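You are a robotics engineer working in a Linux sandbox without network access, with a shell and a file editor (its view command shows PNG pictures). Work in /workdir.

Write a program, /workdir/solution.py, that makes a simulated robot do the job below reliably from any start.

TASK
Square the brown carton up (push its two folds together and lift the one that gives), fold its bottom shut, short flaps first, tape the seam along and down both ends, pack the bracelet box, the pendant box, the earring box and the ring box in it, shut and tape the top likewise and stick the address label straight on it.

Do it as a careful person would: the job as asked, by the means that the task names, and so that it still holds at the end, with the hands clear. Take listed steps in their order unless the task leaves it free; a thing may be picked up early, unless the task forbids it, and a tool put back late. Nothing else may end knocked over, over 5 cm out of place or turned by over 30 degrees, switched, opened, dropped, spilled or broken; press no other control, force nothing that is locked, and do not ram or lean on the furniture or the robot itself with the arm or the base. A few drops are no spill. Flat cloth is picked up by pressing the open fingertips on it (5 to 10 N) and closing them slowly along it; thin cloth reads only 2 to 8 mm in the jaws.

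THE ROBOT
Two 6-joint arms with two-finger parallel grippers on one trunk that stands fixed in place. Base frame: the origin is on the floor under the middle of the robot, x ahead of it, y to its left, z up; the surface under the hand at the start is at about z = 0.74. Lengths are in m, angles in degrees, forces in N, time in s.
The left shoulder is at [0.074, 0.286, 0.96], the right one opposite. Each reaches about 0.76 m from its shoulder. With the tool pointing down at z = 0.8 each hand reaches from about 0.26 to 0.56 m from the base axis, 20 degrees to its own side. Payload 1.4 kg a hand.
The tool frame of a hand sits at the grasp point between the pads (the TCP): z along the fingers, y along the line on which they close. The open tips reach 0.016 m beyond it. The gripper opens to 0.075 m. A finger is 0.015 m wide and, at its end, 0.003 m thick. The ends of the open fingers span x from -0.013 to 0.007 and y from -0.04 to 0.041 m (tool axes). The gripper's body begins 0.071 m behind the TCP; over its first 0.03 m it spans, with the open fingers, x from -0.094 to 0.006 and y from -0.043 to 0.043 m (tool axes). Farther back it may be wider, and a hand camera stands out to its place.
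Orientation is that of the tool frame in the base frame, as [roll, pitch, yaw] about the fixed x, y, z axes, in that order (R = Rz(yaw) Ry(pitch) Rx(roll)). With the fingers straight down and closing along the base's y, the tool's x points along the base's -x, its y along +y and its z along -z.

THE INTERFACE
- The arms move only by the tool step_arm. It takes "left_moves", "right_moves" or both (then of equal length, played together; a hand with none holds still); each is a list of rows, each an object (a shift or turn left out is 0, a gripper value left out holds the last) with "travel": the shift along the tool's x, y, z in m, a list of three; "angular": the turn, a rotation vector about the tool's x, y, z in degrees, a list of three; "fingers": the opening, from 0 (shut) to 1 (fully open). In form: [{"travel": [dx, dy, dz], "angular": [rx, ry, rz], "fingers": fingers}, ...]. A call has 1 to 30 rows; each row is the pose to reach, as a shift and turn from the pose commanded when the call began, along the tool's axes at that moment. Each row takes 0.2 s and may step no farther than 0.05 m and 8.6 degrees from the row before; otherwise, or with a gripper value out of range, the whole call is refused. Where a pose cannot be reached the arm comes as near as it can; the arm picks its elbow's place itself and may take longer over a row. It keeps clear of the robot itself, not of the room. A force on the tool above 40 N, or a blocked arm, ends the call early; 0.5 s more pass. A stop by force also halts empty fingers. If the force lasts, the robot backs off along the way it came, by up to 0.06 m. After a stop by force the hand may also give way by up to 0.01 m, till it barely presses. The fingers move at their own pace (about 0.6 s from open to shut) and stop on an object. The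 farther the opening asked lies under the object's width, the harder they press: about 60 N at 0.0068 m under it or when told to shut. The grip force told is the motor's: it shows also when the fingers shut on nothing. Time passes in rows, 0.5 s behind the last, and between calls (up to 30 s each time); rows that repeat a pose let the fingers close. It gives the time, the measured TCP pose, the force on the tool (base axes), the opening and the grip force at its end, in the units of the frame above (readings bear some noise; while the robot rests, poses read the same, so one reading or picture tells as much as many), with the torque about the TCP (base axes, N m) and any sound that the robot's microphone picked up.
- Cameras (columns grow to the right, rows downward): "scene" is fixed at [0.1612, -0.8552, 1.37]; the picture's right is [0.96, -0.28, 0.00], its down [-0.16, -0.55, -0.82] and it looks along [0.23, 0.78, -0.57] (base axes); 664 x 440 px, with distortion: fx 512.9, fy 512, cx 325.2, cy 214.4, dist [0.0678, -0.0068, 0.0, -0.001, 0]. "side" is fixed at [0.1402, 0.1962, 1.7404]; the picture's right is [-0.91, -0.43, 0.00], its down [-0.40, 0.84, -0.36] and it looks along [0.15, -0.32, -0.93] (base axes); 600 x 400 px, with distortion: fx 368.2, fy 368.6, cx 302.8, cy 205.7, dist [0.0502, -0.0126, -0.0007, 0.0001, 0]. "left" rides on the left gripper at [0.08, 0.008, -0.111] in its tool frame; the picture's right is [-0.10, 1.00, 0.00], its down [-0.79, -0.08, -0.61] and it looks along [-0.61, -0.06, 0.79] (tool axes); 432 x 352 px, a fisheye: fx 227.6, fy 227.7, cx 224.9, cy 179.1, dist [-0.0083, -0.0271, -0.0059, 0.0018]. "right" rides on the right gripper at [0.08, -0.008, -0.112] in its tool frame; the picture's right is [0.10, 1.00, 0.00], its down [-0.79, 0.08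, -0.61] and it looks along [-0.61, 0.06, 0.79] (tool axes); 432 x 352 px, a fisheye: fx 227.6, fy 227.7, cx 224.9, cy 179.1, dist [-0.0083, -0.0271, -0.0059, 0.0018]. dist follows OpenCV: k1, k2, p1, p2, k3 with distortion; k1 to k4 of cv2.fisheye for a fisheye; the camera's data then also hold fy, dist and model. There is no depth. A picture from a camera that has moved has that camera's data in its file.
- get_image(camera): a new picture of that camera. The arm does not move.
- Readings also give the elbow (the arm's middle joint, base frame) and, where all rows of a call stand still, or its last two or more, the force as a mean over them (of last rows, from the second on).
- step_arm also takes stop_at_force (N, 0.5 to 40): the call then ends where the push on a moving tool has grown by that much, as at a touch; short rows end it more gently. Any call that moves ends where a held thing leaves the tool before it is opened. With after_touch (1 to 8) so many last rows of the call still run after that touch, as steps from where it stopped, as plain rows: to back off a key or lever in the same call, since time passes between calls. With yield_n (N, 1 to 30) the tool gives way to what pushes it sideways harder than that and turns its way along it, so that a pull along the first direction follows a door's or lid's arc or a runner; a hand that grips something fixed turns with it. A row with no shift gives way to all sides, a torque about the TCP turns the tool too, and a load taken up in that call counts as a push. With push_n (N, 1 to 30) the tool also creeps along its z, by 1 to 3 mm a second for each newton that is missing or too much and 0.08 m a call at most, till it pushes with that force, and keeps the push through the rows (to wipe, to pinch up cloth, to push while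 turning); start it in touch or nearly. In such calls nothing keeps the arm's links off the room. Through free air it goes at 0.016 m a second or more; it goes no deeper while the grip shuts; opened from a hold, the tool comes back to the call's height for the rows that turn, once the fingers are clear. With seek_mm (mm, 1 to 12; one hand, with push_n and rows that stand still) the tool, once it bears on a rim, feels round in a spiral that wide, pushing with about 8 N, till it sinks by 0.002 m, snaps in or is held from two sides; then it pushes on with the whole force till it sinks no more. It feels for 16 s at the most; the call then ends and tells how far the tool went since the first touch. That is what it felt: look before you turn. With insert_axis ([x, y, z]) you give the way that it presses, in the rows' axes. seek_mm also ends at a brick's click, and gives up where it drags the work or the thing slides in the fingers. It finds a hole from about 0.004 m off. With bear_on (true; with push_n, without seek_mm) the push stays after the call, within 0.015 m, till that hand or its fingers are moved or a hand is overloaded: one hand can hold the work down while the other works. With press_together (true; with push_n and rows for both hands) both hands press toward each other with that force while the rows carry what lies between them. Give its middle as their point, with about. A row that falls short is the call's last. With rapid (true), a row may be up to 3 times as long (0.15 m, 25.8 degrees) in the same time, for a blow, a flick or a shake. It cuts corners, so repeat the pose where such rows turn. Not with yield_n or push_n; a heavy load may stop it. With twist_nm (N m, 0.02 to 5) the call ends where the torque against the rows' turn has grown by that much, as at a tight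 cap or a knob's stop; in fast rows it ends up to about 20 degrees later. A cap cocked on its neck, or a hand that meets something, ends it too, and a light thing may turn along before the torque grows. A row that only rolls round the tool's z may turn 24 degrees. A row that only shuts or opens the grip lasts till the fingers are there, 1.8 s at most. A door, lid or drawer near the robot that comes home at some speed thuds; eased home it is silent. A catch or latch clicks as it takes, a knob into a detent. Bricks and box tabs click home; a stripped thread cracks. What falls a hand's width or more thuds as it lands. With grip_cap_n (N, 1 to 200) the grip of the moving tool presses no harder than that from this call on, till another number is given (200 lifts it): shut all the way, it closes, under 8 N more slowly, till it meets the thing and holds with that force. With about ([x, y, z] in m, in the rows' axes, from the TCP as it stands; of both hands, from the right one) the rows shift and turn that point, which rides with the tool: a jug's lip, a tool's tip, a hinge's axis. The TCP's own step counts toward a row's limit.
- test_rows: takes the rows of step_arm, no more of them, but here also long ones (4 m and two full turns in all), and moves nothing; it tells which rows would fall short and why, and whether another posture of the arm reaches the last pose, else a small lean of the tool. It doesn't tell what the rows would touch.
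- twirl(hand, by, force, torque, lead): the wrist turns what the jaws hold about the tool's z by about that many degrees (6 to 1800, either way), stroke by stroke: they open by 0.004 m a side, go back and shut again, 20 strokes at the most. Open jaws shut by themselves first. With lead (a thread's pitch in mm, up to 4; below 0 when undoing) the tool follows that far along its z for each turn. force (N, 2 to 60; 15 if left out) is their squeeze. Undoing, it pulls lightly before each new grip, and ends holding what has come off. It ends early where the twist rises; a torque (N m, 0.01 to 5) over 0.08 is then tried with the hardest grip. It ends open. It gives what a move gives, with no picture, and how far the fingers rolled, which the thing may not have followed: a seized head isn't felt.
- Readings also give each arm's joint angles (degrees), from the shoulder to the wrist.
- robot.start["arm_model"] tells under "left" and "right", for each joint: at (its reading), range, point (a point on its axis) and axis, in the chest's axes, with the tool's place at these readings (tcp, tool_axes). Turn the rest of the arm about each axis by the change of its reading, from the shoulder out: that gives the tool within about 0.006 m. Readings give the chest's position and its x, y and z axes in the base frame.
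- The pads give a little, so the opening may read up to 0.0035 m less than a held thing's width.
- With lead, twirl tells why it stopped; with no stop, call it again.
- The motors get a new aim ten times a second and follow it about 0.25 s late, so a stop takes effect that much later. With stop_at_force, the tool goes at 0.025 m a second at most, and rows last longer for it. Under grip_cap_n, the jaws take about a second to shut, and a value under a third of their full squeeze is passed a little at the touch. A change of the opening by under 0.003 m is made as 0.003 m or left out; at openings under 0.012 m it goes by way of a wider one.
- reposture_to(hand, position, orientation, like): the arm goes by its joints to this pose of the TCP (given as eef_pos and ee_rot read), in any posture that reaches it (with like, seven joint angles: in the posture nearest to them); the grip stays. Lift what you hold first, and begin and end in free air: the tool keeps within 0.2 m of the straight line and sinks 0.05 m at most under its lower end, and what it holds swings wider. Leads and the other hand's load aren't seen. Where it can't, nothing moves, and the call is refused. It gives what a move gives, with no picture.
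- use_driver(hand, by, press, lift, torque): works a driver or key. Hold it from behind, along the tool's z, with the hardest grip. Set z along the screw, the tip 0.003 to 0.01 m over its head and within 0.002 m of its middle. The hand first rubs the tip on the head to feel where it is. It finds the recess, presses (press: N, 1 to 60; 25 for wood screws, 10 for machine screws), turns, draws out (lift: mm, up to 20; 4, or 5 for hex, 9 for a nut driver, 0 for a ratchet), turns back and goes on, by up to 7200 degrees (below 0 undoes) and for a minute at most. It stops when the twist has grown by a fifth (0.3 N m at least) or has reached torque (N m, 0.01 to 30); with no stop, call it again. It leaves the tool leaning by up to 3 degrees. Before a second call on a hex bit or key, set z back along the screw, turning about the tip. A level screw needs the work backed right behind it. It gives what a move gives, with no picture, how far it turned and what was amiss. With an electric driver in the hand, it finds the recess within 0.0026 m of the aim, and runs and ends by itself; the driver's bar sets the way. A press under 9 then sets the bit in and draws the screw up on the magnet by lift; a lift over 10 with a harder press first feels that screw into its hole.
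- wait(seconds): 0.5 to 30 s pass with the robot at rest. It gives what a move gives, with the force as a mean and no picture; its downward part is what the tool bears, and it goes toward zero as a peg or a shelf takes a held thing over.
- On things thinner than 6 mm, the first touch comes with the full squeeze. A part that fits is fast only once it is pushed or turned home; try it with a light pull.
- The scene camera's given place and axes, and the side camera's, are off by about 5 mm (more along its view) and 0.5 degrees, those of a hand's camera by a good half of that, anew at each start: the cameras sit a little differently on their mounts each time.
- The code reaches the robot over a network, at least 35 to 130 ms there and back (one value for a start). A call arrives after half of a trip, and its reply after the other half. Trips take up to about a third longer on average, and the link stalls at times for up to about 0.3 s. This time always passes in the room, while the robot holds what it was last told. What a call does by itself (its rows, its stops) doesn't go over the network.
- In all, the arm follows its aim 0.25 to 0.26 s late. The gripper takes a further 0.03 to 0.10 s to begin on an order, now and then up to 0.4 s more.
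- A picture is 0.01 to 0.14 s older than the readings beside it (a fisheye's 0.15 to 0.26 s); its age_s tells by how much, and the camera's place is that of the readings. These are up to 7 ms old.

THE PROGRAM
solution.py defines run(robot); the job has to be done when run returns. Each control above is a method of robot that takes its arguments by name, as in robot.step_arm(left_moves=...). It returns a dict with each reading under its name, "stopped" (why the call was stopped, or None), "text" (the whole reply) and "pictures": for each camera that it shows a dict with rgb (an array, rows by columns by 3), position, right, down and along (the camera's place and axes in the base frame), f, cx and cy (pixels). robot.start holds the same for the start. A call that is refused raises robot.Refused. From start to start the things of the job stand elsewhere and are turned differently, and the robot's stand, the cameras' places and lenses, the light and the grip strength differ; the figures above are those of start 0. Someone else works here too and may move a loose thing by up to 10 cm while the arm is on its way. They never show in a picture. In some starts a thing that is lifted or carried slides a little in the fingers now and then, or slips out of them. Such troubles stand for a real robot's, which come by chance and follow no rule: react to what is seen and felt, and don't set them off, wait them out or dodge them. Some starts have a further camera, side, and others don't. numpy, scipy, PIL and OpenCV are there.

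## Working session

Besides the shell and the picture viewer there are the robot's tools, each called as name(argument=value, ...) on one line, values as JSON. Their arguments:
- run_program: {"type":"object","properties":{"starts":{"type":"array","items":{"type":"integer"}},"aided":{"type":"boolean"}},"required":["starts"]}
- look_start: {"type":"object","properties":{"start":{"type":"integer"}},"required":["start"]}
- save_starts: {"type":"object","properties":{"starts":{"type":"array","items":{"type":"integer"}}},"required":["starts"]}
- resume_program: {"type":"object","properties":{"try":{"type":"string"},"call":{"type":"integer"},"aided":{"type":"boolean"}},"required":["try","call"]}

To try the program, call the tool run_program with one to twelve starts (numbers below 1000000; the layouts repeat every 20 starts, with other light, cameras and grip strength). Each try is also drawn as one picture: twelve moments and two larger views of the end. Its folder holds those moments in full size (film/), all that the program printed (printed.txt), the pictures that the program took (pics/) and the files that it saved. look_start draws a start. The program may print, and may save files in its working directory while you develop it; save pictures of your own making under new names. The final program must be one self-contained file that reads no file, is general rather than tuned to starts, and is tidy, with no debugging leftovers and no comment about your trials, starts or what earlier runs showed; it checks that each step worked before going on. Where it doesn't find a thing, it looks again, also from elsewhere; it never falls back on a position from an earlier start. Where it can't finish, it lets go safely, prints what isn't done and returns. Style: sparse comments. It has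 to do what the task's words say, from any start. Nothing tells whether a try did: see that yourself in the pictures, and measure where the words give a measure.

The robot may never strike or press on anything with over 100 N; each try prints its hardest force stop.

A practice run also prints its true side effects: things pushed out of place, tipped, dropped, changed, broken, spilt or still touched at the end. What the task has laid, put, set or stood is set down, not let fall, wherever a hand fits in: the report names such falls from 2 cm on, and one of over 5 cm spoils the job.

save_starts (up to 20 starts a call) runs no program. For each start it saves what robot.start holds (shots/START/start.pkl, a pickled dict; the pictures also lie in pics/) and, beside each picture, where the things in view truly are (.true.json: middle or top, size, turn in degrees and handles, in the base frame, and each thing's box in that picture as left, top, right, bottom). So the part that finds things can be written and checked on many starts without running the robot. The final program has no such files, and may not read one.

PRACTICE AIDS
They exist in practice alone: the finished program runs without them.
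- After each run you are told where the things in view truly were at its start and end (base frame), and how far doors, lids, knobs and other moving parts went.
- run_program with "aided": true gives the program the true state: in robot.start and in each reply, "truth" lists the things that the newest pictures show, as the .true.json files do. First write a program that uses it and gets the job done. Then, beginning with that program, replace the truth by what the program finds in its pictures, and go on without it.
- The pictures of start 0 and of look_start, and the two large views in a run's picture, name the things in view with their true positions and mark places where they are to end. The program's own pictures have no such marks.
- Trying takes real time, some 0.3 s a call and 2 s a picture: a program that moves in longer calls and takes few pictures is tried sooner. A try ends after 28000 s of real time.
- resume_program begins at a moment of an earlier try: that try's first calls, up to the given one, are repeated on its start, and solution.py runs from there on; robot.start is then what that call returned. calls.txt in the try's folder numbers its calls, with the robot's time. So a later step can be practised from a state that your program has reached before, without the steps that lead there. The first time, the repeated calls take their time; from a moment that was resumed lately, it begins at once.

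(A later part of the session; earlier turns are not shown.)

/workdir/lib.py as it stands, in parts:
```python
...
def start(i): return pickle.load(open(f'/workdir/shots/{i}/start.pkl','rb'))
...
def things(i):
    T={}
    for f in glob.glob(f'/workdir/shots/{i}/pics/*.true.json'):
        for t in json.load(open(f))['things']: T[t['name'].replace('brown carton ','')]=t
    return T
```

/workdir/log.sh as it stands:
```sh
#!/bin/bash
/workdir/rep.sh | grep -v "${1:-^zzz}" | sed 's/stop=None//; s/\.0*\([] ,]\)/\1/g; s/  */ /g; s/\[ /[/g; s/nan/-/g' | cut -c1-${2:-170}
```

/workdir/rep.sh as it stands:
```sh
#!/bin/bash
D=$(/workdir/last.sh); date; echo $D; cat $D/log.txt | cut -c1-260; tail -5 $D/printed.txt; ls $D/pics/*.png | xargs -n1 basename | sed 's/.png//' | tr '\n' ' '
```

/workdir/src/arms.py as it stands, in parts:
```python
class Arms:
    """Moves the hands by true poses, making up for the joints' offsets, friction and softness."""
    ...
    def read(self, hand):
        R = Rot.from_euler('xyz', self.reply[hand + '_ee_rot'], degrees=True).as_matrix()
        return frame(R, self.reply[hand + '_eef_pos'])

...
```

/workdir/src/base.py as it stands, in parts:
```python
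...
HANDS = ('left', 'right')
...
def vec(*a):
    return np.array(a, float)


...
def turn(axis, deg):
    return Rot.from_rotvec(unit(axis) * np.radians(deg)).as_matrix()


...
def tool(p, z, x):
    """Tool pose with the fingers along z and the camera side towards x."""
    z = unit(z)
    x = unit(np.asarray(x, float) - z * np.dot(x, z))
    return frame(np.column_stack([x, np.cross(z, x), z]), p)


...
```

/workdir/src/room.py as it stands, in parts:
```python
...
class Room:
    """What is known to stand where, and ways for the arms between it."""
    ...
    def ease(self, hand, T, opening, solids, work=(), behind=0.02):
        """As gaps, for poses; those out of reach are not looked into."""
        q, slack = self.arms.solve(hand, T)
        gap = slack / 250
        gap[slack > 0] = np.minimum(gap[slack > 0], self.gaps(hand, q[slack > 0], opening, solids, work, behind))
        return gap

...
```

resume_program(try="040_start17", call=125, aided=true)

```text
start 17: the program ran to its end; ended at 299 s after 43 calls; force stops 0; side effects: parcel back bottom is still touched; picture: runs/061_start17/film.png
truly, at the start (base frame, m): brown carton middle [0.468, -0.131, 0.742], turned -91.0 degrees; bracelet box middle [0.666, -0.05, 0.753], turned 44.0 degrees; brown carton inside top [0.426, -0.131, 0.813], turned -91.0 degrees; pendant box middle [0.543, 0.116, 0.755], turned 130.0 degrees; earring box middle [0.398, 0.126, 0.754], turned -22.0 degrees; ring box middle [0.356, 0.236, 0.759], turned -83.0 degrees; address label middle [0.639, 0.101, 0.815], turned -88.0 degrees; brown carton front bottom flap middle [0.384, -0.13, 0.742], turned to 0.0 degrees (shut 90.0, open 0.0); brown carton left bottom flap middle [0.389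, -0.1, 0.748], turned to 0.0 degrees (shut 90.0, open 0.0); brown carton back bottom flap middle [0.382, -0.27, 0.751], turned to 0.0 degrees (shut 90.0, open 0.0); care box middle [0.475, 0.455, 0.755], turned -90.0 degrees; brown carton left wall middle [0.469, -0.101, 0.748], turned to 2.0 degrees (shut 90.0, open 0.0); brown carton right bottom flap middle [0.386, -0.3, 0.744], turned to -0.0 degrees (shut 90.0, open 0.0); brown carton back wall middle [0.466, -0.271, 0.751], turned to 178.0 degrees (shut 90.0, open 0.0); brown carton right wall middle [0.466, -0.302, 0.744], turned to 2.0 degrees (shut 90.0, open 0.0); brown carton left top flap middle [0.549, -0.103, 0.748], turned to 0.0 degrees (shut 90.0, open 0.0)
truly, at the end (base frame, m): brown carton middle [0.334, -0.136, 0.859], turned -90.0 degrees; bracelet box middle [0.666, -0.05, 0.753], turned 44.0 degrees; brown carton inside top [0.405, -0.137, 0.901], turned -90.0 degrees; pendant box middle [0.543, 0.116, 0.755], turned 130.0 degrees; earring box middle [0.398, 0.126, 0.754], turned -22.0 degrees; ring box middle [0.356, 0.236, 0.759], turned -83.0 degrees; address label middle [0.639, 0.101, 0.815], turned -88.0 degrees; brown carton left bottom flap middle [0.406, -0.071, 0.905], turned to 86.9 degrees (shut 90.0, open 0.0); brown carton left wall middle [0.406, -0.035, 0.859], turned to 89.7 degrees (shut 90.0, open 0.0); brown carton back bottom flap middle [0.449, -0.137, 0.928], turned to 53.6 degrees (shut 90.0, open 0.0); brown carton back wall middle [0.477, -0.138, 0.859], turned to 90.3 degrees (shut 90.0, open 0.0); brown carton front bottom flap middle [0.334, -0.136, 0.943], turned to -0.1 degrees (shut 90.0, open 0.0); brown carton right bottom flap middle [0.405, -0.203,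 0.905], turned to 87.2 degrees (shut 90.0, open 0.0); brown carton left top flap middle [0.406, -0.035, 0.779], turned to -0.0 degrees (shut 90.0, open 0.0); brown carton back top flap middle [0.473, -0.138, 0.775], turned to 6.7 degrees (shut 90.0, open 0.0); brown carton right wall middle [0.405, -0.239, 0.859], turned to 89.7 degrees (shut 90.0, open 0.0)
truly, parts that move: brown carton front bottom flap turns from 90 (shut) to 0 (open) degrees: 0 at the start, -0.7 to 0 on the way, -0.1 at the end; brown carton left bottom flap turns from 90 (shut) to 0 (open) degrees: 0 at the start, -1.7 to 128.7 on the way, 86.9 at the end; brown carton back bottom flap turns from 90 (shut) to 0 (open) degrees: 0 at the start, -5.3 to 53.6 on the way, 53.6 at the end; brown carton left wall turns from 90 (shut) to 0 (open) degrees: 2 at the start, 2 to 135 on the way, 89.7 at the end; brown carton right bottom flap turns from 90 (shut) to 0 (open) degrees: -0 at the start, -0.1 to 130.9 on the way, 87.2 at the end; brown carton back wall turns from 90 (shut) to 0 (open) degrees: 178 at the start, 45 to 178 on the way, 90.3 at the end; brown carton right wall turns from 90 (shut) to 0 (open) degrees: 2 at the start, 2 to 135 on the way, 89.7 at the end; brown carton left top flap turns from 90 (shut) to 0 (open) degrees: 0 at the start, 0 to 0 on the way, -0 at the end
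```

```bash
cd /workdir; ./log.sh route | sed 's/top\[.*//'
```

```text
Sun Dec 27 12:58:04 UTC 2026
/workdir/runs/061_start17
 carton c[0.399 -0.144 0.859] rpy[-90.1 -0 -62.7] skew 88 bot[-0.4, 24, -0.3, 23.1] 
 carton c[0.399 -0.144 0.859] rpy[-90.1 -0 -62.7] skew 88 bot[-0.4, 24, -0.3, 23.1] 
slide left 0.03148237557694136
[215.2] grip | l p[0.317 -0.144 0.958] lag[0 0 -7] 0.9d F[-1 2 -4] w2.6
 carton c[0.396 -0.148 0.86 ] rpy[-90.4 -0.1 -63.6] skew 88 bot[-0.7, 24, -0.3, 23.1] 
[217.6] slid | l p[0.344 -0.098 0.958] lag[5 2 -7] 1.6d F[-7 8 -4] w2.6
 carton c[0.413 -0.136 0.86 ] rpy[-90 0.6 -89.7] skew 88 bot[0, 24, -0.3, 23.1] 
 carton c[0.413 -0.135 0.859] rpy[-89.9 0 -89.6] skew 88 bot[0, 24, -0.3, 23.1] 
 carton c[0.413 -0.134 0.859] rpy[-89.9 0.1 -89.6] skew 88 bot[0, 24, -0.3, -] 
CHECKPOINT bent call 139
pair [np.float64(0.025), np.float64(0.025)]
[236] beside | l p[0.416 -0.027 0.954] lag[4 2 -15] 2.4d F[9 -7 2] w39.6 | r p[0.413 -0.246 0.968] lag[1 0 -1] 0.3d F[7 -1 3] w39.6
 carton c[0.413 -0.135 0.859] rpy[-90 0 -89.6] skew 88 bot[0, 24, -0.3, 23.1] 
[261] pushed | l p[0.419 -0.075 0.896] lag[7 -12 10] 2.9d F[-6 5 1] w39.6 | r p[0.417 -0.204 0.889] lag[4 8 4] 2.0d F[1 1 4] w39.6
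 carton c[0.414 -0.135 0.859] rpy[-90 -0.1 -89.4] skew 87 bot[-0.1, 130.9, -0.3, 127.9] 
 carton c[0.414 -0.135 0.859] rpy[-90 -0 -89.4] skew 87 bot[-0.1, 78.7, -0.3, 77.9] 
 carton c[0.414 -0.135 0.859] rpy[-90 -0 -89.3] skew 87 bot[-0.1, 78.7, -0.3, -] 
CHECKPOINT short call 156
[288] bend 12 6 | l p[0.472 -0.052 0.963] lag[0 2 0] 0.6d F[5 -2 3] w2.6
 carton c[0.407 -0.136 0.859] rpy[-90 -0.3 -90.8] skew 89 bot[-0.1, 78.9, 11.9, 77.9] 
[290.6] bend 24 12 | l p[0.463 -0.049 0.961] lag[2 5 1] 4.0d F[5 0 10] w3.3
 carton c[0.407 -0.134 0.859] rpy[-90 -0.1 -89.1] skew 90 bot[-0.1, 79.8, 16.8, 78.6] 
[292.2] bend 24 18 | l p[0.463 -0.049 0.959] lag[2 5 -1] 2.3d F[0 2 20] w4.0
 carton c[0.407 -0.135 0.859] rpy[-90 0 -89] skew 90 bot[-0.1, 80.5, 18.2, 79.3] 
[294.8] bend 36 18 | l p[0.455 -0.047 0.956] lag[5 7 2] 3.5d F[4 0 15] w5.9
 carton c[0.405 -0.133 0.859] rpy[-90 -0.1 -88.3] skew 90 bot[-0.1, 82.2, 22.3, 81] 
[296.4] bend 36 18 | l p[0.455 -0.048 0.956] lag[5 6 2] 2.3d F[-2 4 13] w5.0
 carton c[0.408 -0.134 0.859] rpy[-90 0.1 -88.2] skew 90 bot[-0.1, 83.6, 26.8, 82.4] 
[299] bend 48 18 | l p[0.443 -0.048 0.936] lag[1 6 -9] 3.2d F[-1 1 14] w2.6
 carton c[0.416 -0.132 0.859] rpy[-90.2 -0.1 -89.5] skew 90 bot[-0.1, 87.2, 53.5, 86.9] 
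152_side 153_side 166_side 185_side 
```

```bash
cd /workdir
cat > t.py <<'E'
exec(open('lib.py').read())
for p in ('turning','folding','taping'): exec(open(f'src/{p}.py').read())
print=lambda *a:None
class R0: start=start(0)
A=Arms(R0); room=Room(A)
t=things(0); P({k:(v['size'],v['yaw']) for k,v in t.items() if 'box' in k or 'label' in k})
img=np.full((4*330,5*300,3),255,np.uint8)
for i in range(20):
    t=things(i); s=f'{i:2d}'
    px=lambda p:(np.array([(0.42-p[1])*300+(i%5)*300,(0.95-p[0])*300+(i//5)*330])).astype(int)
    def rect(c,yaw,a,b,col): cv2.fillConvexPoly(img,np.array([px(np.r_[c[:2],0]+turn(Z,yaw)@vec(x,y,0)) for x,y in ((a[0],b[0]),(a[1],b[0]),(a[1],b[1]),(a[0],b[1]))]),col)
    c=t['inside']; cc=vec(*c['top'])+turn(Z,c['yaw'])@Y*0.042
    rect(cc,c['yaw'],(-0.1,0.24),(-0.12,0.12),(90,160,210))
    for n,col in (('bracelet box',(140,140,0)),('pendant box',(140,50,0)),('earring box',(170,200,200)),('ring box',(30,30,150))):
        b=t.get(n)
        if b is None: s+=' | none'; continue
        sz=b['size']; rect(b['centre'],b['yaw'],(-sz[0]/2,sz[0]/2),(-sz[1]/2,sz[1]/2),col)
        k=int(sz[1]<sz[0]); best={}
        for h in HANDS:
            o=[]
            for lean in (0,10,20,30,45):
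              for tilt in (0,10,20,30,40,50,60):
                Ts=[tool(vec(*b['centre'])+Z*z,R@-Z,R@X) for yaw in ((0,180) if k else (90,270))+((0,180,90,270) if n=='ring box' else ()) for a in (1,-1) for l in (1,-1) for R in [turn(Z,b['yaw']+yaw)@turn(X,l*lean)@turn(Y,-a*tilt*(1 if a>0 or tilt<=50 else 0))] for z in (0.015,0.06)]
                g=room.ease(h,np.array(Ts).reshape(-1,2,4,4),0.07,[],behind=0.0).min(1)
                if g.max()>0.01: o.append((lean,tilt))
              if o: break
            best[h]=o[0] if o else None
        s+=f" | {n[0]} {b['centre'][0]:.2f},{b['centre'][1]:+.2f} L{best['left']} R{best['right']}".replace('None','-').replace(', ','/')
    l=t.get('address label')
    if l: 
        rect(vec(*l['centre'])+turn(Z,l['yaw'])@Y*0.033,l['yaw'],(-0.06,0.06),(-0.059,0.059),(60,60,60)); rect(l['centre'],l['yaw'],(-0.03,0.03),(-0.05,0.05),(230,230,230))
    for y in (0.3,-0.3): cv2.circle(img,tuple(map(int,px((0.06,y)))),4,(0,0,0),-1)
    cv2.line(img,tuple(map(int,px((0.16,0.4)))),tuple(map(int,px((0.16,-0.5)))),(0,0,0)); cv2.putText(img,str(i),tuple(map(int,px((0.85,0.35)))),0,0.6,(0,0,0))
    for x in (0.3,0.4,0.5): cv2.circle(img,tuple(map(int,px((x,-0.15)))),2,(0,0,255),-1)
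    P(s)
cv2.imwrite('v/a.png',img)
E
time python3 t.py
```

```text
{'bracelet box': ([0.12, 0.042, 0.026], 70.0), 'pendant box': ([0.056, 0.08, 0.03], 79.0), 'earring box': ([0.052, 0.066, 0.028], -85.0), 'ring box': ([0.05, 0.05, 0.038], -112.0), 'address label': ([0.06, 0.1, 0.0], -80.0)}
 0 | b 0.55,-0.08 L(20/10) R(0/20) | p 0.29,+0.19 L(0/0) R(10/0) | e 0.27,-0.03 L(0/10) R(0/10) | r 0.35,+0.10 L(0/0) R(0/0)
 1 | b 0.67,-0.21 L- R(10/40) | p 0.36,+0.15 L(0/0) R(0/20) | e 0.67,-0.01 L- R- | r 0.44,+0.30 L(0/0) R-
 2 | b 0.50,-0.18 L- R(0/0) | p 0.21,+0.22 L- R- | e 0.36,+0.22 L(0/0) R(0/40) | r 0.27,+0.10 L(0/0) R(0/0)
 3 | b 0.59,-0.08 L- R(0/30) | p 0.28,+0.18 L(0/10) R(10/10) | e 0.35,+0.04 L(0/0) R(0/0) | r 0.26,+0.01 L(0/0) R(0/0)
 4 | b 0.55,-0.20 L- R(0/0) | p 0.50,+0.19 L(0/0) R(0/50) | e 0.44,+0.03 L(0/0) R(0/10) | r 0.34,+0.20 L(0/0) R(0/30)
 5 | b 0.66,-0.25 L- R(20/0) | p 0.45,+0.22 L(0/0) R(0/50) | e 0.46,+0.12 L(0/0) R(0/30) | r 0.35,+0.09 L(0/0) R(0/0)
 6 | b 0.65,-0.18 L- R(10/20) | p 0.45,+0.22 L(0/0) R(0/50) | e 0.63,+0.05 L- R(0/50) | r 0.33,+0.19 L(0/0) R(0/30)
 7 | b 0.54,-0.09 L(10/50) R(0/20) | p 0.29,+0.22 L(0/0) R(0/30) | e 0.42,+0.04 L(0/0) R(0/10) | r 0.31,+0.11 L(0/0) R(0/0)
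 8 | b 0.60,-0.24 L- R(10/0) | p 0.59,-0.09 L(20/40) R(0/50) | e 0.34,+0.19 L(0/0) R(10/0) | r 0.38,+0.10 L(0/0) R(0/10)
 9 | b 0.54,-0.12 L(10/50) R(0/0) | p 0.33,+0.28 L(0/0) R- | e 0.57,-0.01 L(0/30) R(0/50) | r 0.28,+0.17 L(0/0) R(0/10)
10 | b 0.54,-0.26 L- R(0/0) | p 0.28,+0.09 L(0/0) R(0/0) | e 0.39,+0.11 L(0/0) R(0/20) | r 0.24,-0.02 L(0/10) R(0/10)
11 | b 0.60,-0.14 L- R(0/30) | p 0.31,+0.12 L(0/0) R(0/10) | e 0.41,+0.15 L(0/0) R(0/30) | r 0.30,-0.04 L(0/0) R(0/0)
12 | b 0.58,+0.00 L(0/50) R(10/50) | p 0.30,+0.26 L(0/0) R(0/40) | e 0.41,+0.27 L(0/0) R- | r 0.28,+0.06 L(0/0) R(0/0)
13 | b 0.51,-0.20 L(10/50) R(0/0) | p 0.49,-0.00 L(0/20) R(0/0) | e 0.37,+0.26 L(0/0) R(0/50) | r 0.20,+0.21 L(0/10) R(20/20)
14 | b 0.55,-0.31 L- R(0/10) | p 0.34,+0.07 L(0/0) R(0/0) | e 0.58,-0.17 L- R(10/0) | r 0.28,-0.04 L(0/0) R(0/0)
15 | b 0.57,-0.14 L(0/50) R(0/10) | p 0.28,+0.17 L(0/10) R(10/10) | e 0.38,+0.13 L(0/0) R(0/10) | r 0.60,+0.00 L(0/40) R(0/50)
16 | b 0.56,-0.26 L- R(0/10) | p 0.26,+0.06 L(0/10) R(0/10) | e 0.40,+0.02 L(0/0) R(0/0) | r 0.33,+0.18 L(0/0) R(0/20)
17 | b 0.67,-0.05 L- R(0/50) | p 0.54,+0.12 L(0/0) R(0/40) | e 0.40,+0.13 L(0/0) R(0/20) | r 0.36,+0.24 L(0/0) R(0/40)
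18 | b 0.56,-0.13 L- R(0/20) | p 0.35,+0.19 L(0/0) R(0/30) | e 0.25,+0.19 L(0/10) R- | r 0.57,-0.01 L(0/40) R(0/30)
19 | b 0.65,-0.22 L- R(20/0) | p 0.37,+0.07 L(0/0) R(0/0) | e 0.52,+0.17 L(0/0) R(0/50) | r 0.42,+0.18 L(0/0) R(0/40)
real	0m3.684s
user	0m3.684s
sys	0m0.096s
```

View /workdir/v/a.png

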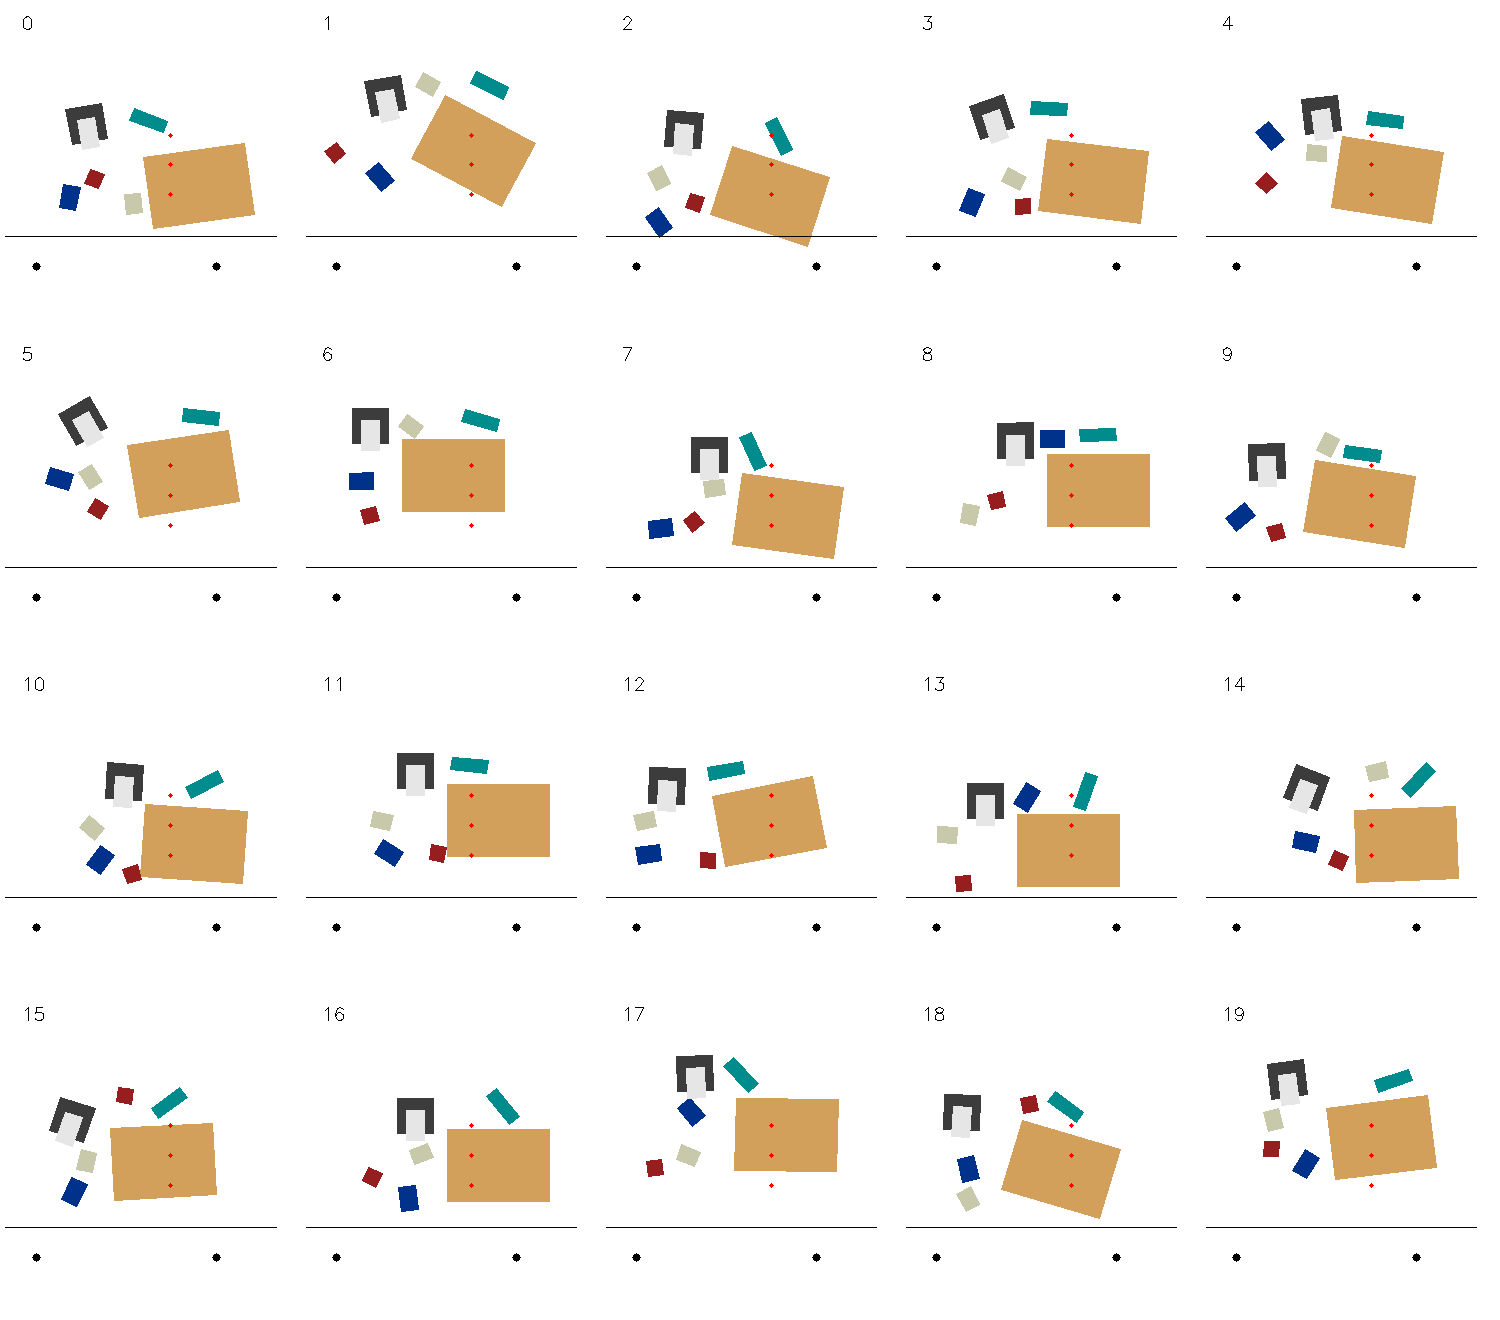

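```bash
cd /workdir; wc -l src/*.py; ls runs | tail -5
```

```text
  163 src/arms.py
  196 src/base.py
   17 src/carton.py
  129 src/dev.py
  131 src/folding.py
  144 src/room.py
   57 src/survey.py
   98 src/taping.py
  131 src/turning.py
  160 src/vision.py
   15 src/x.py
   19 src/y.py
 1260 total
057_start17
058_start17
059_start17
060_start17
061_start17
```

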